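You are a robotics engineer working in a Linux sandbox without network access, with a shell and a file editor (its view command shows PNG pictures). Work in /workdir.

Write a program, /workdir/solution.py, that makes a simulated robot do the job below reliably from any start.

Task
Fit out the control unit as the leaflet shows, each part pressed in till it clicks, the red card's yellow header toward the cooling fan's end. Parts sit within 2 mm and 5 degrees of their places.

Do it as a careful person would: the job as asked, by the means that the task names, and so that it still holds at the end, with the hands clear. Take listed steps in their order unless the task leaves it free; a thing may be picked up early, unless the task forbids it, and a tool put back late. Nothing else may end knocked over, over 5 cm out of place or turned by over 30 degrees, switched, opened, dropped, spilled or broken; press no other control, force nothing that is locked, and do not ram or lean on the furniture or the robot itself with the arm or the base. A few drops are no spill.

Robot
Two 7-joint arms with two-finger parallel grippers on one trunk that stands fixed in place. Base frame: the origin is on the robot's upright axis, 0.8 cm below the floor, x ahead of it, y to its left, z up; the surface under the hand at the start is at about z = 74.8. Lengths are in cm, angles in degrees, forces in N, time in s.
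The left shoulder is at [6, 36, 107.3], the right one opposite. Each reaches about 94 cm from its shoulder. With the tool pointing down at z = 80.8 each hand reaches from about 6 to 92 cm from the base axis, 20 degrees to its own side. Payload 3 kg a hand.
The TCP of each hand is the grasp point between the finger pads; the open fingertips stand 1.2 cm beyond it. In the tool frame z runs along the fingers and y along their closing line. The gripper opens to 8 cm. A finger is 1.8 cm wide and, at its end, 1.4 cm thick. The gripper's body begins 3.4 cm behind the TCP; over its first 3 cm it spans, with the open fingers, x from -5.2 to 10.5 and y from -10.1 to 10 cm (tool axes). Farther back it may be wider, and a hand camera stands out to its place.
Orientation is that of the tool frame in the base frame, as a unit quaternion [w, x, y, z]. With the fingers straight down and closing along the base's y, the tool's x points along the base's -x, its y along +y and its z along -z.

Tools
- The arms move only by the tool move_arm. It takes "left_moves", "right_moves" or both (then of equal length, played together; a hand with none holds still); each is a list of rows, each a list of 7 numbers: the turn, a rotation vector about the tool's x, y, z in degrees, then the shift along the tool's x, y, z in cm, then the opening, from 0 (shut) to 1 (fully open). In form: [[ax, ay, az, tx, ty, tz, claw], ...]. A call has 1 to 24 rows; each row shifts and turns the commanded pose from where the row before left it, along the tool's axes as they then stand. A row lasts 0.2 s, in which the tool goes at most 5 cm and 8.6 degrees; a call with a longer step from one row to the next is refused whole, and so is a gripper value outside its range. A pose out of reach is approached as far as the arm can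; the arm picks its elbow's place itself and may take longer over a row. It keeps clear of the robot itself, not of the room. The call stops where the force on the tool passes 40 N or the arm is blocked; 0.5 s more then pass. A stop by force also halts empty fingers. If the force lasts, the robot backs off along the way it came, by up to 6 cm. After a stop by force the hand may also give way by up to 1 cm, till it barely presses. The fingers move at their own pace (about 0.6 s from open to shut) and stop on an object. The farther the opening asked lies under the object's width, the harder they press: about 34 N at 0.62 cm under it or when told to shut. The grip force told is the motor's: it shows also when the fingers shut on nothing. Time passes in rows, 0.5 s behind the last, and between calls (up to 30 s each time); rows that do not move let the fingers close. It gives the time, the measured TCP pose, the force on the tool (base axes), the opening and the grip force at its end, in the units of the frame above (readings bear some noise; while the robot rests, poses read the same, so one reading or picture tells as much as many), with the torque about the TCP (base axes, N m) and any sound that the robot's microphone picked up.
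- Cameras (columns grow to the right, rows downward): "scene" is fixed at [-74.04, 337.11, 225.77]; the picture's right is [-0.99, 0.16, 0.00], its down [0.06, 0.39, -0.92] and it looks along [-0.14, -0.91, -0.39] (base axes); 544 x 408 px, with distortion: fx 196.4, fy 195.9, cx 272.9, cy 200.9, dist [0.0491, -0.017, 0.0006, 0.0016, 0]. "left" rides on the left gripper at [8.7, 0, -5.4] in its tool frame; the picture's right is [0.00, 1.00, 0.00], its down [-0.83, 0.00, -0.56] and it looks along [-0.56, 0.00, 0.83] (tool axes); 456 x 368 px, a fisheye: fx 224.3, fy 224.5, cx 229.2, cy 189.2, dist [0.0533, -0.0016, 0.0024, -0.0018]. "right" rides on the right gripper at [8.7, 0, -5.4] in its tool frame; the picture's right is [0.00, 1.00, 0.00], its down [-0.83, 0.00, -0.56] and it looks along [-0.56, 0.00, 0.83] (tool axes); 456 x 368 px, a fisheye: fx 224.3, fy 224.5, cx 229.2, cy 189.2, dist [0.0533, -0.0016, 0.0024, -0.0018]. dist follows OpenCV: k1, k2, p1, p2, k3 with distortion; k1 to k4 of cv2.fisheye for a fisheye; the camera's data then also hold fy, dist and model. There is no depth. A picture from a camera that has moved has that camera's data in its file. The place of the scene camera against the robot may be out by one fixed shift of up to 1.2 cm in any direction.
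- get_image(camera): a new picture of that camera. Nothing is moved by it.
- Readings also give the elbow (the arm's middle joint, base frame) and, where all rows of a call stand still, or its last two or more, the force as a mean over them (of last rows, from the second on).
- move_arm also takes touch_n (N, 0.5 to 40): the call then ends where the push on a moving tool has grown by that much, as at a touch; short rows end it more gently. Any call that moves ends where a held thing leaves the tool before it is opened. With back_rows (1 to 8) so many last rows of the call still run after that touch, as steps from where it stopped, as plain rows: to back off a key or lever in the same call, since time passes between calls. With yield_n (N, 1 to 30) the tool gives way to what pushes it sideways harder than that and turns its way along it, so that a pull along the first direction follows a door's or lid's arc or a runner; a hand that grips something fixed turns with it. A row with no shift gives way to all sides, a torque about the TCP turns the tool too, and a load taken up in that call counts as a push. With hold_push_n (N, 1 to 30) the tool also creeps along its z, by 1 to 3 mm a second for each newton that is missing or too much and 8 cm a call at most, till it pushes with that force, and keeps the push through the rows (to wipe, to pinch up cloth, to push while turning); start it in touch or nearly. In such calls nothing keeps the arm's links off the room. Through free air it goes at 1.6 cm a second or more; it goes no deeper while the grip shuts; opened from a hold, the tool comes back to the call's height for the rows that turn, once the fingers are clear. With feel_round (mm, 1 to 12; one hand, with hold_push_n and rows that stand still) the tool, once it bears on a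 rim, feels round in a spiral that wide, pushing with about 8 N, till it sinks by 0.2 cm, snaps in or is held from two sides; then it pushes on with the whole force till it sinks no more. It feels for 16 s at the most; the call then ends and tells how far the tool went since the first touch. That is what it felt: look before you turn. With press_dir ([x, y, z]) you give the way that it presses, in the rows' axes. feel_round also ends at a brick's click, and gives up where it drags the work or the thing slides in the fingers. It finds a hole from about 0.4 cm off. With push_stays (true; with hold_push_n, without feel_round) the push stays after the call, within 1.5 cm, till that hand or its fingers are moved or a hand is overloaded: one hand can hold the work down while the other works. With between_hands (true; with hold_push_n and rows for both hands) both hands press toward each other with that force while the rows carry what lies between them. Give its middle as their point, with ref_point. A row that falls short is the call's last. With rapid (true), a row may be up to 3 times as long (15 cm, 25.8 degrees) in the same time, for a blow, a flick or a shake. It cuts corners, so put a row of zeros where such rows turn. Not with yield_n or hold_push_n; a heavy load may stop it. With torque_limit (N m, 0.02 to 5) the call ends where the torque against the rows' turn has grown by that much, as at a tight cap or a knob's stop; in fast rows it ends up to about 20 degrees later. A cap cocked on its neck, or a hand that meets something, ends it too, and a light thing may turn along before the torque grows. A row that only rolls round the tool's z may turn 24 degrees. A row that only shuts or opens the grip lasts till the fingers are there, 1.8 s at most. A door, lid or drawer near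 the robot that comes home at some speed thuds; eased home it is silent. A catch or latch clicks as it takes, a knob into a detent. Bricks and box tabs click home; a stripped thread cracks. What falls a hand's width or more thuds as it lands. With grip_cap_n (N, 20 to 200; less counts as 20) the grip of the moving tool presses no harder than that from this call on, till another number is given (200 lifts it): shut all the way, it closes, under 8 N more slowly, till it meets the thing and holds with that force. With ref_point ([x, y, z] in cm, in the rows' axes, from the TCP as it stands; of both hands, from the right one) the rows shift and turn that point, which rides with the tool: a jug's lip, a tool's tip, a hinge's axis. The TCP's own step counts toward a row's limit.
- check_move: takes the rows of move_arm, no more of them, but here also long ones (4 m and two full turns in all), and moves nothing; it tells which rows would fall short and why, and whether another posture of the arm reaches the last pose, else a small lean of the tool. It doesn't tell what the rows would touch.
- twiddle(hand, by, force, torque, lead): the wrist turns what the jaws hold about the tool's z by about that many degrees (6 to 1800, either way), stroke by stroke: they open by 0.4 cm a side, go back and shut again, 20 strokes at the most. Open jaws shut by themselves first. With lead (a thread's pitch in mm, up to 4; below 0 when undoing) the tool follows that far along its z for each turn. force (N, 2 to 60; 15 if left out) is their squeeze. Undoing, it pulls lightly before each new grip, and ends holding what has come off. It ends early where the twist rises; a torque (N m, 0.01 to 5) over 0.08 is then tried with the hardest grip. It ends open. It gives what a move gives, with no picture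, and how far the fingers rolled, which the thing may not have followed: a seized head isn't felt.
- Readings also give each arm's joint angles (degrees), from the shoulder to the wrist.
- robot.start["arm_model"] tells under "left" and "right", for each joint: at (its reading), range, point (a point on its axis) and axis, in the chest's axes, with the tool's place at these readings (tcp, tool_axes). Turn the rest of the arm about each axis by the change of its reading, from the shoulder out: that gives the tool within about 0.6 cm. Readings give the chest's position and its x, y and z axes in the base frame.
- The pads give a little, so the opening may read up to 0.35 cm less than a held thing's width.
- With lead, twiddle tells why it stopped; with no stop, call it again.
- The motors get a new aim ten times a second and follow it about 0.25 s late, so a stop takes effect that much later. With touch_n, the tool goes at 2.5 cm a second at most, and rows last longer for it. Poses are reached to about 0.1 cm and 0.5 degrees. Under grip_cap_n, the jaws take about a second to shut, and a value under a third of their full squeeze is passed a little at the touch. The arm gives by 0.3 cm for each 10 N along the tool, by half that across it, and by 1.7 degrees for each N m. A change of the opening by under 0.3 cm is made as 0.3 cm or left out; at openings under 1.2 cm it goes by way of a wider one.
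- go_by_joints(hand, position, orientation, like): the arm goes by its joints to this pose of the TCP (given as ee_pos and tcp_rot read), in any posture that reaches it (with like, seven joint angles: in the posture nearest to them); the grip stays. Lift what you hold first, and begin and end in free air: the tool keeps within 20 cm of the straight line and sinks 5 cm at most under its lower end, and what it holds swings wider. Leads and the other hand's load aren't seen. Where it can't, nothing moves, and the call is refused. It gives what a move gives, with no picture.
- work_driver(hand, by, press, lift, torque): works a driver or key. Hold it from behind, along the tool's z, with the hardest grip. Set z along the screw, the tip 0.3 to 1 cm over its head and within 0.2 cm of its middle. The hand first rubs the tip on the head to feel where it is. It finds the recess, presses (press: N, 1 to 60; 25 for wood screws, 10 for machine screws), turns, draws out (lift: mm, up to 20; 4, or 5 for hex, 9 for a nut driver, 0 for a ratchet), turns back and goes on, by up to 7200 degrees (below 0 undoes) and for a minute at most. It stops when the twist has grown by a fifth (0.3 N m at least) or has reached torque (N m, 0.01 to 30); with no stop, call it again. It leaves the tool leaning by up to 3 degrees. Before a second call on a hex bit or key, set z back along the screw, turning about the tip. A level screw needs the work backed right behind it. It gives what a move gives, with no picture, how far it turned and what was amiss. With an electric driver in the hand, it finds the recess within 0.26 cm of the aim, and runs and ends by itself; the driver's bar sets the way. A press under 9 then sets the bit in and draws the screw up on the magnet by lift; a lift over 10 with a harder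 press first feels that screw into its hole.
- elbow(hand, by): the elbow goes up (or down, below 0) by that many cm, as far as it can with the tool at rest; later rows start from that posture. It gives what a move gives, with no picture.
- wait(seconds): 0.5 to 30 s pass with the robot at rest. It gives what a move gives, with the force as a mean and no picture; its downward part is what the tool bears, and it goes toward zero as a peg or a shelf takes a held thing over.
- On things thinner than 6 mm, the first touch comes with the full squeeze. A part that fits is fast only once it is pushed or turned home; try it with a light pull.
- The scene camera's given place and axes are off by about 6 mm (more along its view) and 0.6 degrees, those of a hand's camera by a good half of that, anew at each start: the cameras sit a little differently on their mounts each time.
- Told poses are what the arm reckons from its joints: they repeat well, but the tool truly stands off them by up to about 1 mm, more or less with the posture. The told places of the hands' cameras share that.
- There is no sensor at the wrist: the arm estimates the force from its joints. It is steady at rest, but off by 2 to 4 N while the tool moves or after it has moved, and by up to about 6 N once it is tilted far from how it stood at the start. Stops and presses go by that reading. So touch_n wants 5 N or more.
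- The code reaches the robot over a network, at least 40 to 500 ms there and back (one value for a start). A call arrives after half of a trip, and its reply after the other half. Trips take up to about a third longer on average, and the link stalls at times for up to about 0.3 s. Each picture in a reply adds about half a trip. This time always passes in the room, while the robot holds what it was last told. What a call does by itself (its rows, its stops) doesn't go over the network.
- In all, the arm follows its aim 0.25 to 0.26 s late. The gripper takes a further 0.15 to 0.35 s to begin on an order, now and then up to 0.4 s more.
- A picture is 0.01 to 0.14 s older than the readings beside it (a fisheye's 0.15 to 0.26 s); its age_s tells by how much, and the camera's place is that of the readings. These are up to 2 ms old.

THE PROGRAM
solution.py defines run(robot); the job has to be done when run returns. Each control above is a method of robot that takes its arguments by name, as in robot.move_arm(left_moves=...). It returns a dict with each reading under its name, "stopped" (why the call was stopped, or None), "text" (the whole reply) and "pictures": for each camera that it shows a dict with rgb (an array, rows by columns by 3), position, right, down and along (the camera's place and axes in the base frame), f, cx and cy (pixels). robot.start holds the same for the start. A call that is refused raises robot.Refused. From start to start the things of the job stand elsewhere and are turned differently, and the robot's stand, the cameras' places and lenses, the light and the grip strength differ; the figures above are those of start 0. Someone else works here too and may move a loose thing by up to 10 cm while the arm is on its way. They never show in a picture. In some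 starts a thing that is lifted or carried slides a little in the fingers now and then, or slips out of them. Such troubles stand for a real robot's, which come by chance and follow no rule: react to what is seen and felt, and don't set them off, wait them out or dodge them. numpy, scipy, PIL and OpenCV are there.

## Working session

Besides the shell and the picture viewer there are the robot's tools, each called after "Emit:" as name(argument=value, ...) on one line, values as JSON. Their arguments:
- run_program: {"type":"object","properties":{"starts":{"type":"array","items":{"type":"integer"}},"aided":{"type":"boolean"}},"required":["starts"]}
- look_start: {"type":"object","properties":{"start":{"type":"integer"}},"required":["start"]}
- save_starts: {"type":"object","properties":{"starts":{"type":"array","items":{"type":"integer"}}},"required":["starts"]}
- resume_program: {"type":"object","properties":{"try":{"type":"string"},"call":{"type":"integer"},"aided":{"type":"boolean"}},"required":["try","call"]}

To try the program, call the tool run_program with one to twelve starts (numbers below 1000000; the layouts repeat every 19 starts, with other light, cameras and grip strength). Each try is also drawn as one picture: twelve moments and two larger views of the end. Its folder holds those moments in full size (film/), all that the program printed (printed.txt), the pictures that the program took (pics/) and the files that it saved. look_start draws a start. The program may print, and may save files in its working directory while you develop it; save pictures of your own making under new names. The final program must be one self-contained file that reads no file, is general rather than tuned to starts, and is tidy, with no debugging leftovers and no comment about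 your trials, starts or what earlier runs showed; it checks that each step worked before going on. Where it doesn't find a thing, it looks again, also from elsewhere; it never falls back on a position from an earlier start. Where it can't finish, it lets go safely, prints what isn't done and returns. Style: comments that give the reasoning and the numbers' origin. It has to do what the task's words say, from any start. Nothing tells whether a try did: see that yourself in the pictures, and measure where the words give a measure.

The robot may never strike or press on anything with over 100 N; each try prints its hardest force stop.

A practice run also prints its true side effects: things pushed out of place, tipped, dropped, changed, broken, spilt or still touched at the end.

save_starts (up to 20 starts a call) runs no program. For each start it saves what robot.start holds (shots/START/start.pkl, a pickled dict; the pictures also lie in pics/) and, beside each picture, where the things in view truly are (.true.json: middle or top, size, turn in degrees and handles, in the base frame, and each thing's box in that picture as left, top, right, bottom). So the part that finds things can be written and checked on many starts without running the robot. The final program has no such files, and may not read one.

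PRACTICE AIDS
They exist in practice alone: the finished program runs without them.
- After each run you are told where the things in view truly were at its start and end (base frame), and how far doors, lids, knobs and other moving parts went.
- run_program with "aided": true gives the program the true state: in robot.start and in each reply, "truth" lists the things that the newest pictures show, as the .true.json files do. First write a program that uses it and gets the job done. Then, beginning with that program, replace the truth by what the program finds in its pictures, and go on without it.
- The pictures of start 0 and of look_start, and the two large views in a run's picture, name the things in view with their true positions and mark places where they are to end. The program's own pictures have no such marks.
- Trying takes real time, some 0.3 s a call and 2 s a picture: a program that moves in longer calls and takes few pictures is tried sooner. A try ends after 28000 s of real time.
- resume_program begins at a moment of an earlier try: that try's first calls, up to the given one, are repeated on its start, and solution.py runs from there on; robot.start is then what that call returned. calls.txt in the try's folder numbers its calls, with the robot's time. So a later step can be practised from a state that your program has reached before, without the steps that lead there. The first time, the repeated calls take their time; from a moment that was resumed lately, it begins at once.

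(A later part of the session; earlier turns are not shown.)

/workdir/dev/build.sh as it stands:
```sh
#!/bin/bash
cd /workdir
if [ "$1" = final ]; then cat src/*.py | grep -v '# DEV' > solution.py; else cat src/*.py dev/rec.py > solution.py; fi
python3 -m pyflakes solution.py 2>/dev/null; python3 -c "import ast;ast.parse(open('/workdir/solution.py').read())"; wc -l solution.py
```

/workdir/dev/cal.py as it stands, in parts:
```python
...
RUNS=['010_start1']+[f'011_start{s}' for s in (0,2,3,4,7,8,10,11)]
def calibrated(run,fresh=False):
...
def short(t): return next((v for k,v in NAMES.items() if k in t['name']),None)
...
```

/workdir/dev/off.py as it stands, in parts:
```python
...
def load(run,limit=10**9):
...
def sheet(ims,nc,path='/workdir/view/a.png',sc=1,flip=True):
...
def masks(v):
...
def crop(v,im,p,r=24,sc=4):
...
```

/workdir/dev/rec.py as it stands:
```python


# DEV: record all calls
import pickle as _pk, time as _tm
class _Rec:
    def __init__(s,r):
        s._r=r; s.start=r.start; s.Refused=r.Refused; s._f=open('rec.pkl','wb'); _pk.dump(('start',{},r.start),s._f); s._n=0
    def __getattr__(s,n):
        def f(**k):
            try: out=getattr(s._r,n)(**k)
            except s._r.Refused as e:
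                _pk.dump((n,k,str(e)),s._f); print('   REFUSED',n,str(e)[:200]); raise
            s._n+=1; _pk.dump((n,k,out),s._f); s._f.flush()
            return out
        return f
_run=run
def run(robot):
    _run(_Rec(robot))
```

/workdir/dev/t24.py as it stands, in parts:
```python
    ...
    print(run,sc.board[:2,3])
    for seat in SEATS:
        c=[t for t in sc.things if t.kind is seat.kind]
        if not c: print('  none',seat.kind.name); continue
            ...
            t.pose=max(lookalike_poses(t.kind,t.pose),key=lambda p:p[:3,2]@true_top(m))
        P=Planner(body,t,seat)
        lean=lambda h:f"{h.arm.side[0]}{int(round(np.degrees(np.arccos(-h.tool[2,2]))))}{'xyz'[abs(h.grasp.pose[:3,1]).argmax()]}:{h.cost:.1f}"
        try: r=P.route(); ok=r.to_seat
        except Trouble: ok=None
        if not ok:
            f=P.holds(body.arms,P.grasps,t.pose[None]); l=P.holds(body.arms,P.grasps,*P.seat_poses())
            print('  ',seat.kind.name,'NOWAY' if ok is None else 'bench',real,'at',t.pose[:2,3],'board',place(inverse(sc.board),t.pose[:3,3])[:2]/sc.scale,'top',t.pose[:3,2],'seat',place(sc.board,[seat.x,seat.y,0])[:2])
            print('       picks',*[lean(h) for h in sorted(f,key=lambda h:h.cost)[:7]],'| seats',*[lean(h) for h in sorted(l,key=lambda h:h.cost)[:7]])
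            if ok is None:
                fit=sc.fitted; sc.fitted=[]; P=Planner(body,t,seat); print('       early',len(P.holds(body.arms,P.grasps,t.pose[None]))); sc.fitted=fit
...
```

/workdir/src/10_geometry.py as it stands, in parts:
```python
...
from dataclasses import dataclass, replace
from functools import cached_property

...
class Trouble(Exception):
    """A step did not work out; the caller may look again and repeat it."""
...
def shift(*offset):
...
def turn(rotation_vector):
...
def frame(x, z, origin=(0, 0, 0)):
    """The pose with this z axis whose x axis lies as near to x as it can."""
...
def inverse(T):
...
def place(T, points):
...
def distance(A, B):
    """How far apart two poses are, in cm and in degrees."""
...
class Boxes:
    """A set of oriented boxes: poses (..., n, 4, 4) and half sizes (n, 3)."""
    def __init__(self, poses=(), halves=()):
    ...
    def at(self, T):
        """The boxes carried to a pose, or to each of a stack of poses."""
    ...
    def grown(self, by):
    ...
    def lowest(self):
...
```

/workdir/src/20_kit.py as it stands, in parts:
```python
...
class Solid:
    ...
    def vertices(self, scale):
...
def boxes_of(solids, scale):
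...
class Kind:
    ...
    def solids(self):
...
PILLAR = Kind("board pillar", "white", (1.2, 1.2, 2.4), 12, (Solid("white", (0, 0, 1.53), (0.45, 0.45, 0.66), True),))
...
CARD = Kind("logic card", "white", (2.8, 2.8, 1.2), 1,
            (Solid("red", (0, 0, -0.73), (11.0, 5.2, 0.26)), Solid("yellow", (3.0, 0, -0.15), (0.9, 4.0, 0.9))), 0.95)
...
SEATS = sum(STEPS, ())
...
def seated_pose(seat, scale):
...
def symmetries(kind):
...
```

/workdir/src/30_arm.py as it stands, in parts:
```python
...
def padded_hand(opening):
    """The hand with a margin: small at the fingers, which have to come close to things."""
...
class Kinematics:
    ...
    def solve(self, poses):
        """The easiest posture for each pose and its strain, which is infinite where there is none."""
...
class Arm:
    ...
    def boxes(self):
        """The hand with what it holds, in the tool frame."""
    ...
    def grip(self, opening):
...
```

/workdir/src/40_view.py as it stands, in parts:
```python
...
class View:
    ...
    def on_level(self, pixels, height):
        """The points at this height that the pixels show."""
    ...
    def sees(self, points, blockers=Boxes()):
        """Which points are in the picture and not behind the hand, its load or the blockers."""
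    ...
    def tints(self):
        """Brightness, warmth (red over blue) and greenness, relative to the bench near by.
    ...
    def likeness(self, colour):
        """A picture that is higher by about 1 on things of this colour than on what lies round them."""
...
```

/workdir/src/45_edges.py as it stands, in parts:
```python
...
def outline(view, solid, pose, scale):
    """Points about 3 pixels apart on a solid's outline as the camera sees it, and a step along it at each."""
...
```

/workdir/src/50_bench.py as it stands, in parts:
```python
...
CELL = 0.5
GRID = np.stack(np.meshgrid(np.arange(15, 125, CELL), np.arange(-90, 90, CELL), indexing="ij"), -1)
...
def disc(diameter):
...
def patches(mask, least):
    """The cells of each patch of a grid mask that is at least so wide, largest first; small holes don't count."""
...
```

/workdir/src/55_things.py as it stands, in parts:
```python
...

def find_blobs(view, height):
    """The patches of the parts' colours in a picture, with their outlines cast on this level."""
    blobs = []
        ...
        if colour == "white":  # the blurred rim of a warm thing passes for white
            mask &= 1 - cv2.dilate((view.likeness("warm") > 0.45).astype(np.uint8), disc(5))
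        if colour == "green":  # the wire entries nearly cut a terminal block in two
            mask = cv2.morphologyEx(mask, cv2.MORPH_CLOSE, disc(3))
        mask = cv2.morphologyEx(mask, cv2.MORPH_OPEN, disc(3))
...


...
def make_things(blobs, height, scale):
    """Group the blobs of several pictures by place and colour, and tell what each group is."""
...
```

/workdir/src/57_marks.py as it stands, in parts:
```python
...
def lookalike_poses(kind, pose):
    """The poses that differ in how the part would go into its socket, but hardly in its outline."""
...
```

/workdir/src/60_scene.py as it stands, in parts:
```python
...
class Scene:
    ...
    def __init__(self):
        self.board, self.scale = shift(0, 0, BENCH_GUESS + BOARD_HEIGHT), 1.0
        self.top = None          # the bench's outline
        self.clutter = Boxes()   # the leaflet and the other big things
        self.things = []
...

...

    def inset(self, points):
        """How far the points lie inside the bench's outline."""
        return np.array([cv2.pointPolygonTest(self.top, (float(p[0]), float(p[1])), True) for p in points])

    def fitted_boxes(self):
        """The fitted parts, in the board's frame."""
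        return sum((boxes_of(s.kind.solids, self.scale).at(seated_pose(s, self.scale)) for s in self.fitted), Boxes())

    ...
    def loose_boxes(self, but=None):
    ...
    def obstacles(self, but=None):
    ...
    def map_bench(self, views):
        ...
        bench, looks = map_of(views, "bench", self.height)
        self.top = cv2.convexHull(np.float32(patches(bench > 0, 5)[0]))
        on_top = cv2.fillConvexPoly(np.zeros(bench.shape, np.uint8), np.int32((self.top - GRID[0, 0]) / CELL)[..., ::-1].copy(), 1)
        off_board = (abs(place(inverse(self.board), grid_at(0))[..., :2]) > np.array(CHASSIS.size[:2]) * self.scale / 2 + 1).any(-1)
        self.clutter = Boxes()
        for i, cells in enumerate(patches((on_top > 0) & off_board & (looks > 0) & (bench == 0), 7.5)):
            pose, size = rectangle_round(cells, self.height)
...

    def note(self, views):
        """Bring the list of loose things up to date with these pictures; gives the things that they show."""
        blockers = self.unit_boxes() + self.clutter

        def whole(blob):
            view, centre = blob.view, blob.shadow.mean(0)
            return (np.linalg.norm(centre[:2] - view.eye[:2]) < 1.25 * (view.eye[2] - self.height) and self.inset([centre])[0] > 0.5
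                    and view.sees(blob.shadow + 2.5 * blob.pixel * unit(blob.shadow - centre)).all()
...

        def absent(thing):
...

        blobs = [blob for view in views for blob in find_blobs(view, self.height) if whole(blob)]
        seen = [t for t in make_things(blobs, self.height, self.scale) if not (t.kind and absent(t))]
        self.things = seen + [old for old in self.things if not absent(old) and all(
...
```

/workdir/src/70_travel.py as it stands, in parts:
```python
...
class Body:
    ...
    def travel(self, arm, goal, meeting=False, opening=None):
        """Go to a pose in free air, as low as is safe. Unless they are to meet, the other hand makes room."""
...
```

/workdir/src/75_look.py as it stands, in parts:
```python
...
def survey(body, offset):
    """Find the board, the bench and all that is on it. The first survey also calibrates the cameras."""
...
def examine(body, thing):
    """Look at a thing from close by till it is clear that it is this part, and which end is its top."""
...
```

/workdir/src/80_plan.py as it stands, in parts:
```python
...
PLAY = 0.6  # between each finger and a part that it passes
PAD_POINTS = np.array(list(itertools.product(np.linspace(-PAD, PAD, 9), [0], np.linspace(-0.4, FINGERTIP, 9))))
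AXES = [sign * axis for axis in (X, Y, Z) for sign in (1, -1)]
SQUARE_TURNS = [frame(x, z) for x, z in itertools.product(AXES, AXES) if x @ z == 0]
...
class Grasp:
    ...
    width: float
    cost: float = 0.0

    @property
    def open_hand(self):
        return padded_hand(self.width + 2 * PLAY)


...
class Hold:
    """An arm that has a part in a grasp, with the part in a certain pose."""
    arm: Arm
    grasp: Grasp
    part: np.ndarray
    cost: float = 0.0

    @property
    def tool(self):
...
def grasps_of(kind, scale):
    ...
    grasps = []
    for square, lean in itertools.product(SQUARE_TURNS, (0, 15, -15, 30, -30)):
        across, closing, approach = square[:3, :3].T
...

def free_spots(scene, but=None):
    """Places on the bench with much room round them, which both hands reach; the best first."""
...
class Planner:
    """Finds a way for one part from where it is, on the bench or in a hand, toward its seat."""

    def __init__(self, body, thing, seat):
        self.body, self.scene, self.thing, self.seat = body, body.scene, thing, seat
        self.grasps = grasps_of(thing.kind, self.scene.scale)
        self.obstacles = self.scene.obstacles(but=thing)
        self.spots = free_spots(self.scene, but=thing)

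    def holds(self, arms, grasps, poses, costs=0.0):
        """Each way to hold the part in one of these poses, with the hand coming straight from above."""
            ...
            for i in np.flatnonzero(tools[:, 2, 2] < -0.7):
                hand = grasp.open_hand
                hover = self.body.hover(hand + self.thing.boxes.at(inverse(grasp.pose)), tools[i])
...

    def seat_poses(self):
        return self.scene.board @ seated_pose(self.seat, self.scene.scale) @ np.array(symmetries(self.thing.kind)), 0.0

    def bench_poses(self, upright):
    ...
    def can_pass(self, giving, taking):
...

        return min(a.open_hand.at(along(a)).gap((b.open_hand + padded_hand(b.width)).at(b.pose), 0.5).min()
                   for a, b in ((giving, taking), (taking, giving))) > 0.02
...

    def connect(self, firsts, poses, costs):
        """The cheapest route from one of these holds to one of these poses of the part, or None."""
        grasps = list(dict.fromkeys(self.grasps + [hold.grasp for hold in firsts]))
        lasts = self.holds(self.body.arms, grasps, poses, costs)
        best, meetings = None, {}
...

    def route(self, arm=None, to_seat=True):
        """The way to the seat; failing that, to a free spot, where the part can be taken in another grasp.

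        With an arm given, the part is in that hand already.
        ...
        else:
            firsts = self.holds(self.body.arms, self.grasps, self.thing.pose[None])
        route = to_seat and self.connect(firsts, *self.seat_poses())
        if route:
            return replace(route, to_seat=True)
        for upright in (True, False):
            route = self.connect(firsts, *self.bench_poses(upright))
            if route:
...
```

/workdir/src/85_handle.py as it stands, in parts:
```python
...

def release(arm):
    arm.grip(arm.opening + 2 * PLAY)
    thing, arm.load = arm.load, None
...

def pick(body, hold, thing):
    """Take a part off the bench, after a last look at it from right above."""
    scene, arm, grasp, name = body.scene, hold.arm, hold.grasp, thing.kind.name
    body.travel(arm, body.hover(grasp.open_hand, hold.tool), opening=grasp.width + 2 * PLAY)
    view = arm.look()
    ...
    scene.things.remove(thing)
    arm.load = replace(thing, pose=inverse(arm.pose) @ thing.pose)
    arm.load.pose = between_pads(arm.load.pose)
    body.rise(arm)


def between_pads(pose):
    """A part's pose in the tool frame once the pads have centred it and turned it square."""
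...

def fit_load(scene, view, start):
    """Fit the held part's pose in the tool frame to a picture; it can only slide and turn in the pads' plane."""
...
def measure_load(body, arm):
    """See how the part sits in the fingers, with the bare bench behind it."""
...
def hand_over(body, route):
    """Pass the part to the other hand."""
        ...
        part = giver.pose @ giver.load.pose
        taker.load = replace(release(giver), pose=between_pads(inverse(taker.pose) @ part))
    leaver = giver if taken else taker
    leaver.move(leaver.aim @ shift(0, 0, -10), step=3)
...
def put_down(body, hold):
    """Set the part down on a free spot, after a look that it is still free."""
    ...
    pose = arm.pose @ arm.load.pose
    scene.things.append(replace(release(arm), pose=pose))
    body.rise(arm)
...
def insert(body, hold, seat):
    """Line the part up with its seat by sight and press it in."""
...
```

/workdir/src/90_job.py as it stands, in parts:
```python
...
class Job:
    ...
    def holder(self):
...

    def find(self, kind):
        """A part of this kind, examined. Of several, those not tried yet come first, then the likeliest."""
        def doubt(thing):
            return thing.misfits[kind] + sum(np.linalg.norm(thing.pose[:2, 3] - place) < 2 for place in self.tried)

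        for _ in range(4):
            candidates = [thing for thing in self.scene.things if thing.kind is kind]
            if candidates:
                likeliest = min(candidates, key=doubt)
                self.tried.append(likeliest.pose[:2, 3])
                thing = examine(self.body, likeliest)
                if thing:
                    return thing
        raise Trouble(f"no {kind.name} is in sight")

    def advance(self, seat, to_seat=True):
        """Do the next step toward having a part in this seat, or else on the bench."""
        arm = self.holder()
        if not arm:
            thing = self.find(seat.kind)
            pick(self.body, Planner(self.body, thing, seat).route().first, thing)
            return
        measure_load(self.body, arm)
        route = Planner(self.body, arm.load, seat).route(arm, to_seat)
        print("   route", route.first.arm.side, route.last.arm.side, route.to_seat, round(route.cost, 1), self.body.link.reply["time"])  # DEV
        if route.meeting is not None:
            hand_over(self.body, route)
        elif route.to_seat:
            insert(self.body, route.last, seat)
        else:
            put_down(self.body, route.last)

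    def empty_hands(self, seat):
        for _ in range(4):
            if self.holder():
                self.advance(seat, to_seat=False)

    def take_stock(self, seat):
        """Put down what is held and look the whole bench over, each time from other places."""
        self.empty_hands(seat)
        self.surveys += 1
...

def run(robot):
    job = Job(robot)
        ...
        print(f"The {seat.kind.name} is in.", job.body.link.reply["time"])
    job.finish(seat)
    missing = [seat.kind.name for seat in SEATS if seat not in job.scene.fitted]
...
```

View /workdir/view/a.png

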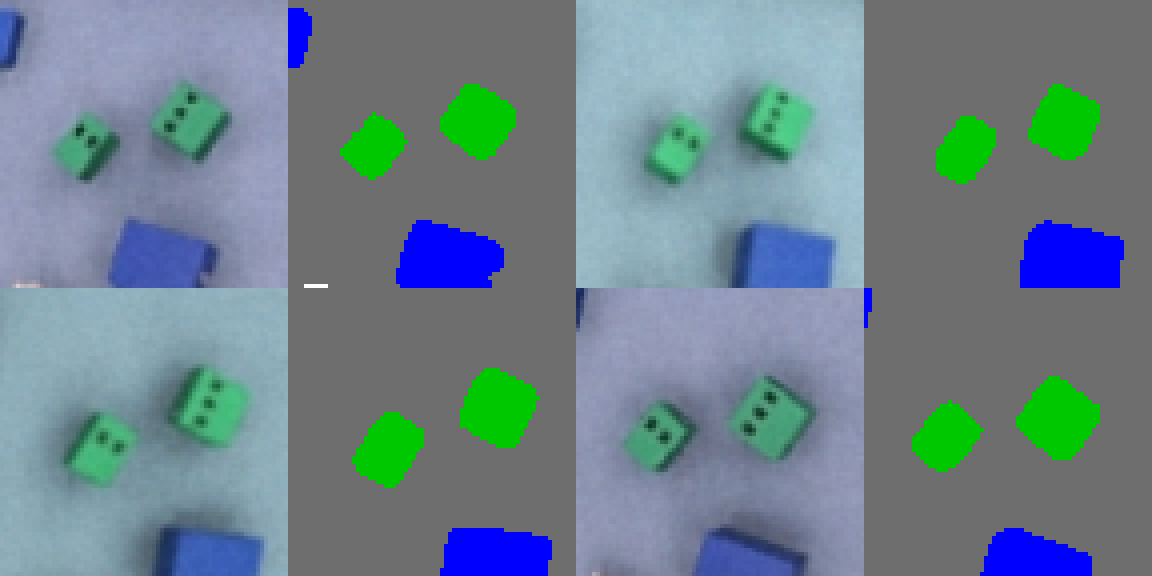

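```bash
cd /workdir && cat > dev/ed.py <<'EOF'
def sub(path, old, new, count=1):
    path='/workdir/src/'+path if not path.startswith('/') else path
    s=open(path).read()
    assert old in s, (path, old)
    open(path,'w').write(s.replace(old,new,count))
def between(path,a,b,new):
    path='/workdir/src/'+path
    s=open(path).read(); i=s.index(a); j=s.index(b,i) if b else len(s)
    open(path,'w').write(s[:i]+new+s[j:])
EOF
python3 - <<'EOF'
exec(open('/workdir/dev/ed.py').read())
between('60_scene.py','        seen = [t for t in make_things',None,'''        seen = sorted(make_things(blobs, self.height, self.scale), key=lambda thing: thing.misfits.get(thing.kind, np.inf))
        # Two things cannot be in one place: the newer and better fitting one stands for both.
        earlier, self.things = self.things, []
        for thing in [t for t in seen if t.kind] + earlier + [t for t in seen if not t.kind]:
            if not absent(thing) and thing.boxes.at(thing.pose).gap(self.loose_boxes()) > -0.25:
                self.things.append(thing)


''')
sub('60_scene.py','''with these pictures; gives the things that they show."""''','''with these pictures."""''')
sub('60_scene.py','''for thing in [t for t in seen if t.kind] + earlier + [t for t in seen if not t.kind]:''','''for thing in sorted(seen + earlier, key=lambda thing: not thing.kind):''')

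between('80_plan.py','PLAY = ','PAD_POINTS','''PLAY = 0.6  # between each finger and a part that it passes; less will do in a tight place
''')
sub('80_plan.py','''    cost: float = 0.0

    @property
    def open_hand(self):
        return padded_hand(self.width + 2 * PLAY)
''','''    cost: float = 0.0

    def hand(self, play=PLAY):
        return padded_hand(self.width + 2 * play)
''')
sub('80_plan.py','''    part: np.ndarray
    cost: float = 0.0
''','''    part: np.ndarray
    play: float = PLAY
    cost: float = 0.0
''')
between('80_plan.py','    for square, lean in itertools','def free_spots','''    for square, lean in itertools.product(SQUARE_TURNS, (0, 15, -15, 30, -30, 43)):
        across, closing, approach = square[:3, :3].T
        if kind is CARD and (approach[2] >= 0 or not closing[1]):
            continue
        pose = square @ turn(Y * lean)
        pad = place(pose, PAD_POINTS)
        depth = hold - half[2] if approach[2] < 0 else below_top if approach[2] else min(half @ abs(approach) - 0.2, 0.85)
        origin = approach * (depth - (pad @ approach).max())
        if across[2]:
            origin += Z * (below_top - pad[:, 2].max())
        else:  # the middle of what the pads cover lies on the part's axis, so that a push does not tip it
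            origin -= across * (pad[(pad + origin) @ approach > -half @ abs(approach)] @ across).mean()
        middle, width = span_of(kind, scale, closing)
        grasps.append(Grasp(shift(origin + middle * closing) @ pose, width, (abs(lean) / 20) ** 1.5 + 2 * abs(closing[2])))
    return grasps


def span_of(kind, scale, closing):
    """The middle and the width of what the pads meet when they close along this line."""
    ends = np.vstack([solid.vertices(scale) for solid in kind.solids[:1 if kind is CARD else None]]) @ closing
    return (ends.max() + ends.min()) / 2, np.ptp(ends)


''')
between('80_plan.py','    def holds(self','    def seat_poses','''    def holds(self, grasps, poses, costs=0.0):
        """Each way to hold the part in one of these poses, with the hand coming straight from above."""
        found = []
        for grasp, (pose, cost) in itertools.product(grasps, zip(poses, np.broadcast_to(costs, len(poses)))):
            tool = pose @ grasp.pose
            for play in (PLAY, 0.25) if tool[2, 2] < -0.7 else ():
                hand = grasp.hand(play)
                hover = self.body.hover(hand + self.thing.boxes.at(inverse(grasp.pose)), tool)
                gaps = hand.at(np.linspace(tool, hover, 5)).gap(self.obstacles, 1.0)
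                gap = min(gaps.min(), gaps[-1] - 0.3, hand[6:].at(tool).lowest() - self.scene.height)
                if gap > 0.03:
                    tight = 3 * max(0.6 - gap, 0) + 6 * (PLAY - play)
                    found.append((Hold(None, grasp, pose, play, cost + grasp.cost + tight), tool, hover))
                    break
        holds = []
        for arm in self.body.arms if found else ():
            strains = arm.kinematics.solve(np.array([f[1:] for f in found]).reshape(-1, 4, 4))[1].reshape(-1, 2).max(1)
            holds += [replace(hold, arm=arm, cost=hold.cost + s) for (hold, _, _), s in zip(found, strains) if np.isfinite(s)]
        return holds

    def picks(self, pose):
        return self.holds(self.grasps, [pose])

''')
s=open('/workdir/src/80_plan.py').read()
s=s.replace('a.open_hand.at','a.hand().at').replace('(b.open_hand + padded_hand(b.width))','(b.hand() + b.hand(0))').replace('.open_hand.at','.hand().at')
s=s.replace('self.holds(self.body.arms, grasps, poses, costs)','self.holds(grasps, poses, costs)').replace('self.holds(self.body.arms, self.grasps, self.thing.pose[None])','self.picks(self.thing.pose)')
s=s.replace('''    def __init__(self, body, thing, seat):
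        self.body, self.scene, self.thing, self.seat = body, body.scene, thing, seat
''','''    def __init__(self, body, thing, more_obstacles=Boxes()):
        self.body, self.scene, self.thing = body, body.scene, thing
''').replace('''        self.obstacles = self.scene.obstacles(but=thing)
        self.spots = free_spots(self.scene, but=thing)
''','''        self.obstacles = self.scene.obstacles(but=thing) + more_obstacles

    @cached_property
    def spots(self):
        return free_spots(self.scene, but=self.thing)
''').replace('''    def seat_poses(self):
        return self.scene.board @ seated_pose(self.seat, self.scene.scale) @ np.array(symmetries(self.thing.kind)), 0.0
''','''    def seat_poses(self, seat):
        return self.scene.board @ seated_pose(seat, self.scene.scale) @ np.array(symmetries(seat.kind))
''').replace('def connect(self, firsts, poses, costs):','def connect(self, firsts, poses, costs=0.0):')
s=s.replace('''    def route(self, arm=None, to_seat=True):
        """The way to the seat; failing that, to a free spot, where the part can be taken in another grasp.
''','''    def route(self, seat, arm=None):
        """The way to the seat; with none, or no way there, to a free spot, where the part can be taken anew.
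''').replace('route = to_seat and self.connect(firsts, *self.seat_poses())','route = seat and self.connect(firsts, self.seat_poses(seat))')
s=s.replace('''        for upright in (True, False):
''','''        for upright in (bool(seat), not seat):  # from upright, any grasp by the top can be had
''')
open('/workdir/src/80_plan.py','w').write(s)

s=open('/workdir/src/85_handle.py').read()
s=s.replace('''    body.travel(arm, body.hover(grasp.open_hand, hold.tool), opening=grasp.width + 2 * PLAY)''','''    body.travel(arm, body.hover(grasp.hand(), hold.tool), opening=grasp.width + 2 * hold.play)''').replace('grasp.open_hand','grasp.hand()')
s=s.replace('''def release(arm):
    arm.grip(arm.opening + 2 * PLAY)''','''def release(arm, play=PLAY):
    arm.grip(arm.opening + 2 * play)''').replace('replace(release(arm), pose=pose)','replace(release(arm, hold.play), pose=pose)').replace('''            release(arm)
''','''            release(arm, hold.play)
''')
s=s.replace('''    arm.load = replace(thing, pose=inverse(arm.pose) @ thing.pose)
    arm.load.pose = between_pads(arm.load.pose)
''','''    take_load(scene, arm, thing, thing.pose)
''')
a=s.index('def between_pads'); b=s.index('def fit_load')
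s=s[:a]+s[b:]
s=s.replace('def pick(body','''def take_load(scene, arm, thing, pose):
    """Note that the arm now holds the thing that was in this pose; the pads have centred it and turned it square."""
    pose = inverse(arm.pose) @ pose
    closing = max(AXES, key=lambda axis: pose[1, :3] @ axis)
    pose = pose @ turn(Rotation.align_vectors([pose[1, :3]], [closing])[0].as_rotvec(degrees=True))
    pose[1, 3] = -span_of(thing.kind, scene.scale, closing)[0]
    arm.load = replace(thing, pose=pose)


def pick(body''')
s=s.replace('''        taker.load = replace(release(giver), pose=between_pads(inverse(taker.pose) @ part))
''','''        take_load(body.scene, taker, release(giver), part)
''')
open('/workdir/src/85_handle.py','w').write(s)

between('90_job.py','    def find(self','def run(robot)','''    def find(self, kind):
        """A part of this kind, examined. Of several, those not tried yet come first, then the likeliest."""
        def doubt(thing):
            return thing.misfits[kind] + sum(np.linalg.norm(thing.pose[:2, 3] - place) < 2 for place in self.tried)

        for _ in range(4):
            candidates = [thing for thing in self.scene.things if thing.kind is kind]
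            if candidates:
                likeliest = min(candidates, key=doubt)
                self.tried.append(likeliest.pose[:2, 3])
                thing = examine(self.body, likeliest)
                if thing:
                    return thing
        raise Trouble(f"no {kind.name} is in sight")

    def carry_on(self, arm, seat=None):
        """Bring the part in this hand a step nearer to its seat or, without one, to a free spot on the bench."""
        measure_load(self.body, arm)
        route = Planner(self.body, arm.load).route(seat, arm)
        print("   route", route.first.arm.side, route.last.arm.side, route.to_seat, round(route.cost, 1), self.body.link.reply["time"])  # DEV
        if route.meeting is not None:
            hand_over(self.body, route)
        elif route.to_seat:
            insert(self.body, route.last, seat)
        else:
            put_down(self.body, route.last)

    def empty_hands(self):
        for _ in range(5):
            if self.holder():
                self.carry_on(self.holder())

    def move_aside(self, thing):
        thing = examine(self.body, thing)
        if thing:
            print(f"Moving the {thing.kind.name} to where there is more room.")
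            pick(self.body, Planner(self.body, thing).route(None).first, thing)
            self.empty_hands()

    def hemmed_in_by(self, seat):
        """The parts that lie so near the board that no hand could take them once this seat is filled."""
        scene = self.scene
        # The margin covers the error of a place that was only seen from afar.
        unit = scene.fitted_boxes([seat]).at(scene.board).grown(0.4)
        wanted = [s.kind for s in SEATS if s not in scene.fitted and s != seat]
        return [thing for thing in scene.things
                if thing.kind in wanted and thing.boxes.at(thing.pose).gap(unit, 12) < 12
                and not all(Planner(self.body, thing, unit).picks(pose) for pose in lookalike_poses(thing.kind, thing.pose))
                and Planner(self.body, thing).picks(thing.pose)]

    def fetch(self, seat):
        """Pick up a part for this seat, or else make room for that."""
        for thing in self.hemmed_in_by(seat):
            self.move_aside(thing)
        thing = self.find(seat.kind)
        planner = Planner(self.body, thing)
        neighbours = [t for t in self.scene.things if t.kind and t is not thing and distance(t.pose, thing.pose)[0] < 7]
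        if neighbours and not planner.picks(thing.pose):
            self.move_aside(min(neighbours, key=lambda t: distance(t.pose, thing.pose)[0]))
        else:
            pick(self.body, planner.route(seat).first, thing)

    def take_stock(self):
        """Put down what is held and look the whole bench over, each time from other places."""
        self.empty_hands()
        self.surveys += 1
        survey(self.body, (-4, 0, 4)[self.surveys % 3])

    def fill(self, seat):
        """Get a part into this seat; tells whether that was done."""
        stale, self.tried = not self.scene.calibrated, []
        for _ in range(16):
            try:
                if stale:
                    self.take_stock()
                stale = False
                if self.holder():
                    self.carry_on(self.holder(), seat)
                else:
                    self.fetch(seat)
            except Trouble as trouble:
                print(f"{seat.kind.name}: {trouble}; looking again.")
                stale = True
            if seat in self.scene.fitted:
                return True
        return False

    def finish(self):
        """Let go safely and take the hands away."""
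        for step in (self.empty_hands, *(partial(self.body.park, arm) for arm in self.body.arms)):
            try:
                step()
            except Trouble as trouble:
                print(f"At the end: {trouble}.")


''')
sub('90_job.py','job.finish(seat)','job.finish()')
sub('10_geometry.py','import cached_property','import cached_property, partial')
sub('60_scene.py','''    def fitted_boxes(self):
        """The fitted parts, in the board's frame."""
        return sum((boxes_of(s.kind.solids, self.scale).at(seated_pose(s, self.scale)) for s in self.fitted), Boxes())''','''    def fitted_boxes(self, more=()):
        """The fitted parts, and those of some more seats, in the board's frame."""
        return sum((boxes_of(s.kind.solids, self.scale).at(seated_pose(s, self.scale)) for s in [*self.fitted, *more]), Boxes())''')
EOF
python3 - <<'EOF'
s=open('/workdir/dev/t24.py').read()
s=s.replace('Planner(body,t,seat)','Planner(body,t)').replace('P.route()','P.route(seat)').replace('P.holds(body.arms,P.grasps,t.pose[None])','P.picks(t.pose)').replace('P.holds(body.arms,P.grasps,*P.seat_poses())','P.holds(P.grasps,P.seat_poses(seat))')
s=s.replace("    for seat in SEATS:\n","    job=Job(link.robot); job.scene=sc; job.body=body\n    for seat in SEATS:\n        t0=time.time(); h=job.hemmed_in_by(seat)\n        for x in h: print('   hemmed',seat.kind.name,x.kind.name,x.pose[:2,3],'%.1fs'%(time.time()-t0)); x.pose[:2,3]=free_spots(sc)[0][:2,3]\n")
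s=s.replace("if not ok:","if ok is None:")
open('/workdir/dev/t24.py','w').write(s)
EOF
dev/build.sh; time python3 dev/t24.py
```

```text
1764 solution.py
010_start1 [74.83 -6.06]
011_start0 [64.09  9.85]
011_start2 [51.41 10.93]
  none board pillar
011_start3 [61.74 11.76]
011_start4 [71.2  11.89]
   board pillar NOWAY True at [82.26 -5.45] board [17.91  6.71] top [ 0.81  0.59 -0.  ] seat [71.42  1.71]
       picks | seats l0y:0.0 l0y:0.0 l0y:0.0 l0y:0.0 l0y:0.0 l0y:0.0 l0y:0.0
       early 3
       near [] clutter 18.2
011_start7 [56.07 -1.76]
011_start8 [53.69 17.97]
011_start10 [68.51 14.15]
   hemmed encoder module yellow fuse [82.88  9.23] 0.3s
011_start11 [59.57 -2.59]
real	3m28.202s
user	3m27.729s
sys	0m0.591s
```

```bash
cd /workdir && python3 - <<'EOF'
exec(open('/workdir/dev/ed.py').read())
between('90_job.py','        return [thing for thing in scene.things\n','    def fetch','''
        def hemmed_in(thing):
            now, later = Planner(self.body, thing), Planner(self.body, thing, unit)
            return any(not later.picks(pose) and now.picks(pose) for pose in lookalike_poses(thing.kind, thing.pose))

        return [t for t in scene.things if t.kind in wanted and t.boxes.at(t.pose).gap(unit, 12) < 12 and hemmed_in(t)]

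''')
EOF
cat > dev/t26.py <<'EOF'
exec(open('/workdir/dev/cal.py').read())
sc,arms,views,truth=calibrated('011_start2'); sc.note(views[:8])
print([t['centre'] for t in truth if short(t)=='pillar'])
print([(t.pose[:2,3],round(t.misfits[PILLAR],2)) for t in sc.things if t.kind is PILLAR])
ims=[]
for t in truth:
    if short(t)=='pillar' and not any(np.linalg.norm(q.pose[:2,3]-t['centre'][:2])<1.5 for q in sc.things if q.kind):
        p=np.array(t['centre'])
        for v in views[:8]:
            if v.sees(p[None])[0] and np.linalg.norm(v.eye-p)<60: ims+=[crop(v,v.rgb,p,r=30,sc=4),crop(v,masks(v),p,r=30,sc=4)]
if ims: sheet(ims,6)
EOF
python3 dev/t26.py; python3 dev/t24.py 011_start4
```

```text
[[59.8, 31.3, 74.5], [34.5, 22.8, 74.5], [36.1, 7.7, 74.5], [28.2, 1.2, 74.5]]
[(array([59.89, 31.67]), np.float64(0.52)), (array([34.77, 22.93]), np.float64(0.59)), (array([36.08,  7.32]), np.float64(0.7))]
011_start4 [71.2  11.89]
   hemmed board pillar board pillar [82.26 -5.45] 1.1s
```

```bash
cd /workdir && cat >> dev/t26.py <<'EOF'
print(len(ims),sc.inset([(28.2,1.2)]),sc.top.reshape(-1,2).min(0),[(t.kind and t.kind.name,t.pose[:2,3]) for t in sc.things if t.pose[0,3]<33])
EOF
python3 dev/t26.py
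```

```text
[[59.8, 31.3, 74.5], [34.5, 22.8, 74.5], [36.1, 7.7, 74.5], [28.2, 1.2, 74.5]]
[(array([59.89, 31.67]), np.float64(0.52)), (array([34.77, 22.93]), np.float64(0.59)), (array([36.08,  7.32]), np.float64(0.7))]
4 [0.04] [ 24.5 -57. ] []
```

View /workdir/view/a.png

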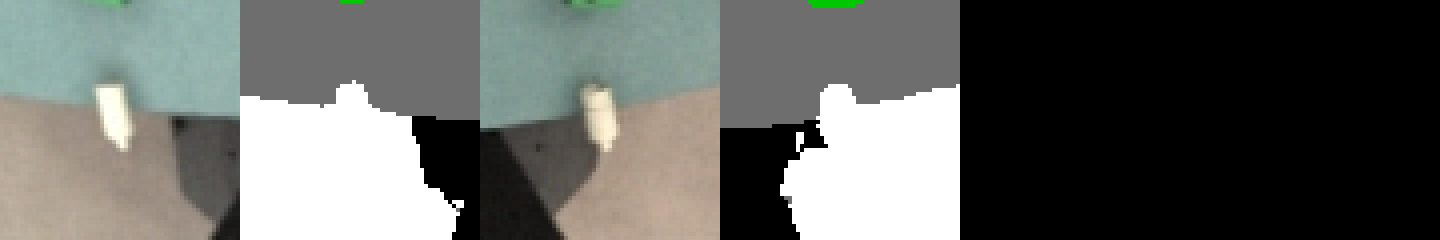

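```bash
cd /workdir && python3 - <<'EOF'
exec(open('/workdir/dev/ed.py').read())
sub('55_things.py','''def find_blobs(view, height):
''','''def floor_in(view, top, height):
    """The pixels beyond the bench's outline that show a pale floor, rather than a white part that juts out."""
    coarse = np.stack(np.meshgrid(*(np.arange(2.0, n, 4) for n in view.rgb.shape[1::-1])), -1)
    cells = np.clip((view.on_level(coarse, height)[..., :2] - GRID[0, 0]) / CELL, 0, np.array(GRID.shape[:2]) - 1).astype(int)
    beyond = cv2.resize(1 - cv2.erode(top, disc(3))[cells[..., 0], cells[..., 1]], view.rgb.shape[1::-1])
    pale = np.float32(beyond * (view.likeness("white") > 0.45))
    light = view.tints[0]
    share, total = (cv2.blur(image, (61, 61)) for image in (pale, pale * light))
    return (beyond > 0) & (share > 0.15) & (light * share < 1.15 * total)


def find_blobs(view, top, height):
''')
sub('55_things.py','''            mask &= 1 - cv2.dilate((view.likeness("warm") > 0.45).astype(np.uint8), disc(5))
''','''            mask &= 1 - cv2.dilate((view.likeness("warm") > 0.45).astype(np.uint8), disc(5))
            mask[floor_in(view, top, height)] = 0
''')
between('60_scene.py','    def inset(self','    def fitted_boxes','''    def inset(self, points):
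        """How far the points lie inside the bench's outline."""
        return np.array([cv2.pointPolygonTest(self.outline, (float(p[0]), float(p[1])), True) for p in points])

''')
sub('60_scene.py','''        self.top = None          # the bench's outline
''','''        self.outline = None      # of the bench's top
        self.top = None          # the grid's cells within it
''')
sub('60_scene.py','''        self.top = cv2.convexHull(np.float32(patches(bench > 0, 5)[0]))
        on_top = cv2.fillConvexPoly(np.zeros(bench.shape, np.uint8), np.int32((self.top - GRID[0, 0]) / CELL)[..., ::-1].copy(), 1)
''','''        self.outline = cv2.convexHull(np.float32(patches(bench > 0, 5)[0]))
        corners = np.int32((self.outline - GRID[0, 0]) / CELL)[..., ::-1].copy()
        self.top = cv2.fillConvexPoly(np.zeros(bench.shape, np.uint8), corners, 1)
''')
sub('60_scene.py','(on_top > 0)','(self.top > 0)')
sub('60_scene.py','find_blobs(view, self.height)','find_blobs(view, self.top, self.height)')
sub('60_scene.py','self.inset([centre])[0] > 0.5','self.inset([centre])[0] > -1.5')
sub('60_scene.py','''            if not absent(thing) and thing''','''            on_bench = self.inset([thing.pose[:3, 3]])[0] > (-0.7 if thing.kind else 1)
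            if on_bench and not absent(thing) and thing''')
EOF
cat > dev/t25.py <<'EOF'
exec(open('/workdir/dev/cal.py').read())
import collections
want=collections.Counter(s.kind.name for s in SEATS)
for run in RUNS:
    sc,arms,views,truth=calibrated(run); sc.note(views[:8])
    got=collections.Counter(t.kind.name for t in sc.things if t.kind)
    print(run,'missing',dict(want-got),'extra',[(t.kind.name,np.round(t.pose[:2,3]).tolist(),round(t.misfits[t.kind],2)) for t in sc.things if t.kind and ((got-want)[t.kind.name] or t.misfits[t.kind]>1)],[(np.round(t.pose[:2,3]).tolist(),np.round(2*t.boxes.halves[0,:2],1).tolist(),next(iter(t.misfits)).colour) for t in sc.things if not t.kind])
EOF
python3 dev/t25.py; dev/build.sh
```

```text
010_start1 missing {} extra [('board pillar', [45.0, -14.0], np.float64(0.29)), ('board pillar', [63.0, -49.0], np.float64(0.38)), ('board pillar', [68.0, -28.0], np.float64(0.4)), ('board pillar', [47.0, 3.0], np.float64(0.42)), ('board pillar', [61.0, -34.0], np.float64(1.03))] [([58.0, -39.0], [5.8, 3.6], 'white')]
011_start0 missing {} extra [] [([57.0, -16.0], [7.8, 6.2], 'white')]
011_start2 missing {} extra [('board pillar', [60.0, 32.0], np.float64(0.52)), ('board pillar', [28.0, 1.0], np.float64(0.57)), ('board pillar', [35.0, 23.0], np.float64(0.59)), ('encoder module', [53.0, -27.0], np.float64(0.62)), ('board pillar', [36.0, 7.0], np.float64(0.7)), ('board pillar', [38.0, -57.0], np.float64(1.19)), ('encoder module', [85.0, 72.0], np.float64(1.98))] [([62.0, -15.0], [7.5, 5.6], 'white')]
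011_start3 missing {} extra [] [([58.0, -16.0], [8.5, 6.5], 'white')]
011_start4 missing {} extra [('board pillar', [53.0, 12.0], np.float64(0.44)), ('board pillar', [68.0, -22.0], np.float64(0.45)), ('board pillar', [57.0, -27.0], np.float64(0.49)), ('board pillar', [82.0, -5.0], np.float64(0.58)), ('board pillar', [48.0, -33.0], np.float64(1.74))] [([67.0, -16.0], [6.6, 4.0], 'white'), ([68.0, -8.0], [9.9, 1.2], 'black')]
011_start7 missing {} extra [] [([43.0, -26.0], [8.3, 6.3], 'white'), ([103.0, 50.0], [8.9, 3.5], 'white')]
011_start8 missing {} extra [('board pillar', [47.0, -55.0], np.float64(0.28)), ('board pillar', [72.0, -52.0], np.float64(0.47)), ('board pillar', [47.0, -12.0], np.float64(0.49)), ('board pillar', [42.0, -9.0], np.float64(0.66)), ('board pillar', [35.0, 1.0], np.float64(0.71)), ('board pillar', [42.0, -2.0], np.float64(0.72)), ('encoder module', [62.0, -22.0], np.float64(0.83)), ('board pillar', [86.0, -50.0], np.float64(1.18)), ('board pillar', [80.0, -50.0], np.float64(1.41)), ('encoder module', [80.0, 77.0], np.float64(1.98)), ('board pillar', [99.0, -48.0], np.float64(2.14))] [([53.0, -12.0], [8.5, 6.4], 'white')]
011_start10 missing {} extra [('logic card', [56.0, -11.0], np.float64(0.7)), ('logic card', [103.0, -41.0], np.float64(1.81))] [([64.0, -14.0], [8.6, 6.6], 'white')]
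011_start11 missing {} extra [] [([52.0, -27.0], [7.6, 5.8], 'white')]
1781 solution.py
```

```bash
cd /workdir && cat > dev/t26.py <<'EOF'
exec(open('/workdir/dev/cal.py').read())
ims=[]
for run,pts in (('011_start8',[(47,-55),(72,-52),(86,-50)]),('011_start2',[(38,-57)]),('011_start4',[(48,-33)])):
    sc,arms,views,truth=calibrated(run)
    for p in pts:
        print(run,p,sc.inset([p]))
        p=np.array([*p,sc.height+.6])
        for v in sorted([v for v in views[:8] if v.sees(p[None])[0]],key=lambda v:np.linalg.norm(v.eye-p))[:2]:
            m=masks(v); m[floor_in(v,sc.top,sc.height)]=(255,0,255)
            ims+=[crop(v,v.rgb,p,r=30,sc=3),crop(v,m,p,r=30,sc=3)]
sheet(ims,8)
EOF
python3 dev/t26.py
```

```text
011_start8 (47, -55) [-0.08]
011_start8 (72, -52) [-0.42]
011_start8 (86, -50) [-0.42]
011_start2 (38, -57) [-0.05]
011_start4 (48, -33) [-0.14]
```

View /workdir/view/a.png

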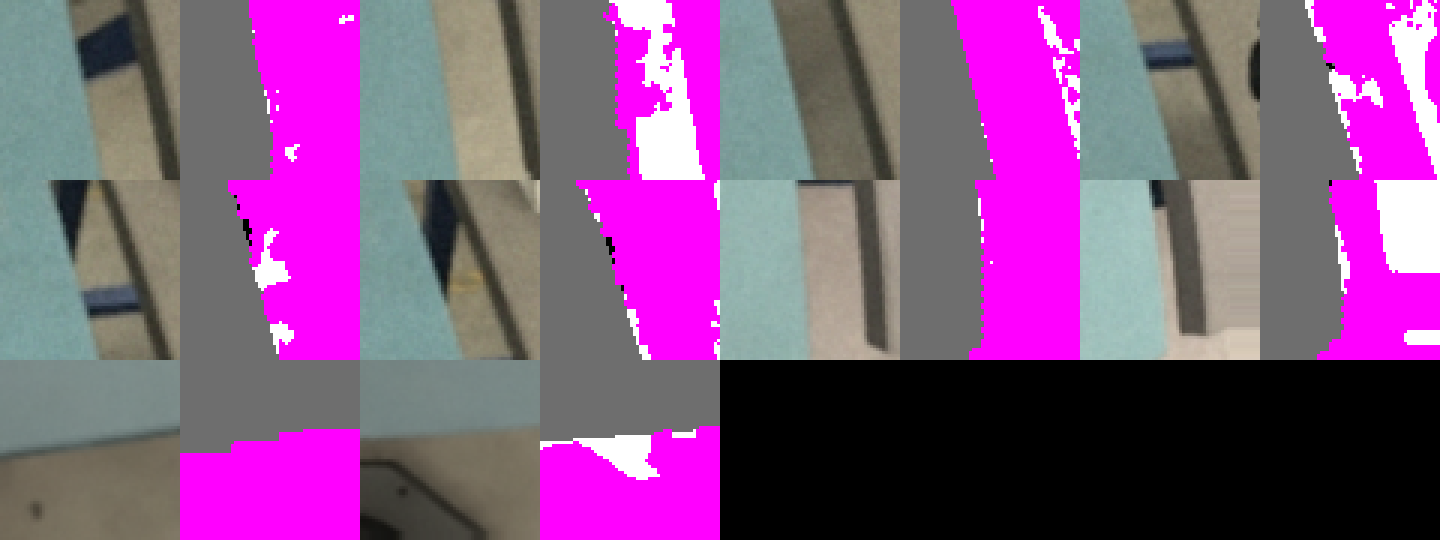

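```bash
cd /workdir && python3 - <<'EOF'
exec(open('/workdir/dev/ed.py').read())
sub('55_things.py','''(light * share < 1.15 * total)''','''(light * share < np.maximum(1.15 * total, 1.1 * share))''')
sub('90_job.py','''            return thing.misfits[kind] + sum(np.linalg.norm(thing.pose[:2, 3] - place) < 2 for place in self.tried)
''','''            at_edge = self.scene.inset([thing.pose[:3, 3]])[0] < 1.5  # it may be a bit of the floor
            return thing.misfits[kind] + at_edge + sum(np.linalg.norm(thing.pose[:2, 3] - spot) < 2 for spot in self.tried)
''')
EOF
python3 dev/t25.py | cut -c1-330; dev/build.sh
```

```text
010_start1 missing {} extra [('board pillar', [45.0, -14.0], np.float64(0.29)), ('board pillar', [63.0, -49.0], np.float64(0.38)), ('board pillar', [68.0, -28.0], np.float64(0.4)), ('board pillar', [47.0, 3.0], np.float64(0.42)), ('board pillar', [61.0, -34.0], np.float64(1.03))] [([58.0, -39.0], [5.8, 3.6], 'white')]
011_start0 missing {} extra [] [([57.0, -16.0], [7.8, 6.2], 'white')]
011_start2 missing {} extra [('encoder module', [53.0, -27.0], np.float64(0.62)), ('encoder module', [85.0, 72.0], np.float64(1.98))] [([62.0, -15.0], [7.5, 5.6], 'white')]
011_start3 missing {} extra [] [([58.0, -16.0], [8.5, 6.5], 'white')]
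011_start4 missing {} extra [] [([67.0, -16.0], [6.6, 4.0], 'white'), ([68.0, -8.0], [9.9, 1.2], 'black')]
011_start7 missing {} extra [] [([43.0, -26.0], [8.3, 6.3], 'white'), ([103.0, 50.0], [8.9, 3.5], 'white')]
011_start8 missing {} extra [('encoder module', [62.0, -22.0], np.float64(0.83)), ('encoder module', [80.0, 77.0], np.float64(1.98))] [([53.0, -12.0], [8.5, 6.4], 'white')]
011_start10 missing {} extra [('logic card', [56.0, -11.0], np.float64(0.7)), ('logic card', [103.0, -41.0], np.float64(1.81))] [([64.0, -14.0], [8.6, 6.6], 'white')]
011_start11 missing {} extra [] [([52.0, -27.0], [7.6, 5.8], 'white')]
1782 solution.py
```

Emit:
run_program(starts=[0], aided=true)

```text
start 0: the program ran to its end; ended at 498 s after 286 calls; force stops 0; side effects: none; picture: runs/012_start0/film.png
truly, at the start (base frame, cm): control chassis middle [64.1, 9.9, 77.0], turned 80.0 degrees; plug-in relay middle [62.1, 43.4, 75.9], turned 145.0 degrees; plug-in relay middle [43.1, 30.1, 75.9], turned -9.0 degrees; plug-in relay middle [78.7, 33.2, 75.9], turned 25.0 degrees; cartridge fuse middle [58.2, 33.8, 75.4], turned -115.0 degrees; cartridge fuse middle [62.2, 56.1, 75.4], turned 70.0 degrees; cartridge fuse middle [45.7, 19.9, 75.4], turned 153.0 degrees; three-way terminal block middle [67.8, 33.1, 75.6], turned 45.0 degrees; five-way terminal block middle [46.3, 42.1, 75.6], turned -135.0 degrees; two-way terminal block middle [69.1, 39.6, 75.6], turned -149.0 degrees; four-way terminal block middle [73.9, 46.5, 75.6], turned -107.0 degrees; encoder module middle [69.0, -32.9, 75.6], turned 10.0 degrees; cooling fan middle [46.2, -20.8, 75.6], turned 120.0 degrees; board pillar middle [48.2, 48.2, 75.4], turned 45.0 degrees; board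 pillar middle [65.2, -16.9, 75.4], turned -136.0 degrees; board pillar middle [73.8, -12.8, 75.4], turned -83.0 degrees
truly, at the end (base frame, cm): control chassis middle [64.1, 9.9, 77.0], turned 80.0 degrees; plug-in relay middle [55.4, -1.7, 78.7], turned 81.0 degrees; plug-in relay middle [56.1, 2.3, 78.5], turned -100.0 degrees; plug-in relay middle [78.7, 33.2, 75.9], turned 25.0 degrees; cartridge fuse middle [58.2, 33.8, 75.4], turned -115.0 degrees; cartridge fuse middle [62.2, 56.1, 75.4], turned 70.0 degrees; cartridge fuse middle [45.7, 19.9, 75.4], turned 153.0 degrees; three-way terminal block middle [67.8, 33.1, 75.6], turned 45.0 degrees; five-way terminal block middle [46.3, 42.1, 75.6], turned -135.0 degrees; two-way terminal block middle [69.1, 39.6, 75.6], turned -149.0 degrees; four-way terminal block middle [73.9, 46.5, 75.6], turned -107.0 degrees; encoder module middle [69.0, -32.9, 75.6], turned 10.0 degrees; cooling fan middle [46.2, -20.8, 75.6], turned 120.0 degrees; board pillar middle [48.2, 48.2, 75.4], turned 45.0 degrees; board pillar middle [65.2, -16.9, 75.4], turned -136.0 degrees; board pillar middle [73.8, -12.8, 75.4], turned -83.0 degrees
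   examine orange relay [ 0. nan] 0.23
   examine orange relay [0.   0.22] 0.23
   pick left 0.89 [0.   0.02 0.04 3.5  0.   0.  ]
   load left 0.73 [-0.11 -0.02 -0.01  0.06  2.18 -0.02]
   route left right True 0.0 111.9
   load right 1.0 [-0.12  0.    0.17  0.01 -1.31 -0.02]
   route right right True 0.0 141.9
   load at seat 0.99 [ 0.2  -0.   -0.23 -0.09  2.24 -0.02]
   board 0.89 [ 0.03  0.01  0.01  0.    0.   -0.08]
   touch 0.64 0 [-0.   -0.07]
   press {'feel_round': 4} -0.12 1 [0.05 0.23] [1.0, 0.4, -1.5]
The orange relay is in. 161.2
   examine blue relay [  nan -0.01] 0.3
   examine blue relay [ 0.42 -0.01] 0.35
   pick right 0.86 [ 0.   -0.   -0.11 -0.83  0.    0.  ]
   load right 0.71 [-0.06  0.01 -0.05  0.02 -0.4   0.09]
   route right left True 0.0 196.6
   load left 0.97 [ 0.08 -0.02  0.15 -0.02 -1.6  -0.01]
   route left left True 0.0 226.0
   load at seat 0.91 [ 0.05  0.01 -0.02  0.11  0.93 -0.02]
   board 0.88 [0.04 0.07 0.02 0.   0.   0.14]
   load at seat 0.0 [-0.01  0.   -0.    0.    0.01  0.  ]
   board 0.87 [ 0.03 -0.03  0.03  0.    0.    0.02]
   touch 0.25 0 [0.1  0.03]
   press {} 0.22 0 [0.11 0.03] [-7.8, 9.2, 29.3]
   press {'feel_round': 4} -0.46 0 [0.02 1.34] [2.4, 1.5, 1.9]
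   press {} -0.47 0 [0.11 1.32] [-5.3, 8.1, 29.2]
blue relay: the left hand was stopped on its way up; looking again.
The blue relay has slipped out of the fingers.
blue relay: a part was lost; looking again.
blue relay: no blue relay is in sight; looking again.
blue relay: no blue relay is in sight; looking again.
blue relay: no blue relay is in sight; looking again.
blue relay: no blue relay is in sight; looking again.
blue relay: no blue relay is in sight; looking again.
blue relay: no blue relay is in sight; looking again.
blue relay: no blue relay is in sight; looking again.
blue relay: no blue relay is in sight; looking again.
blue relay: no blue relay is in sight; looking again.
blue relay: no blue relay is in sight; looking again.
blue relay: no blue relay is in sight; looking again.
blue relay: no blue relay is in sight; looking again.
Not fitted: blue relay, orange relay, encoder module, cooling fan, yellow fuse, red fuse, blue fuse, board pillar, board pillar, board pillar, board pillar, logic card, 3-way terminal block, 5-way terminal block, 2-way terminal block, 4-way terminal block
```

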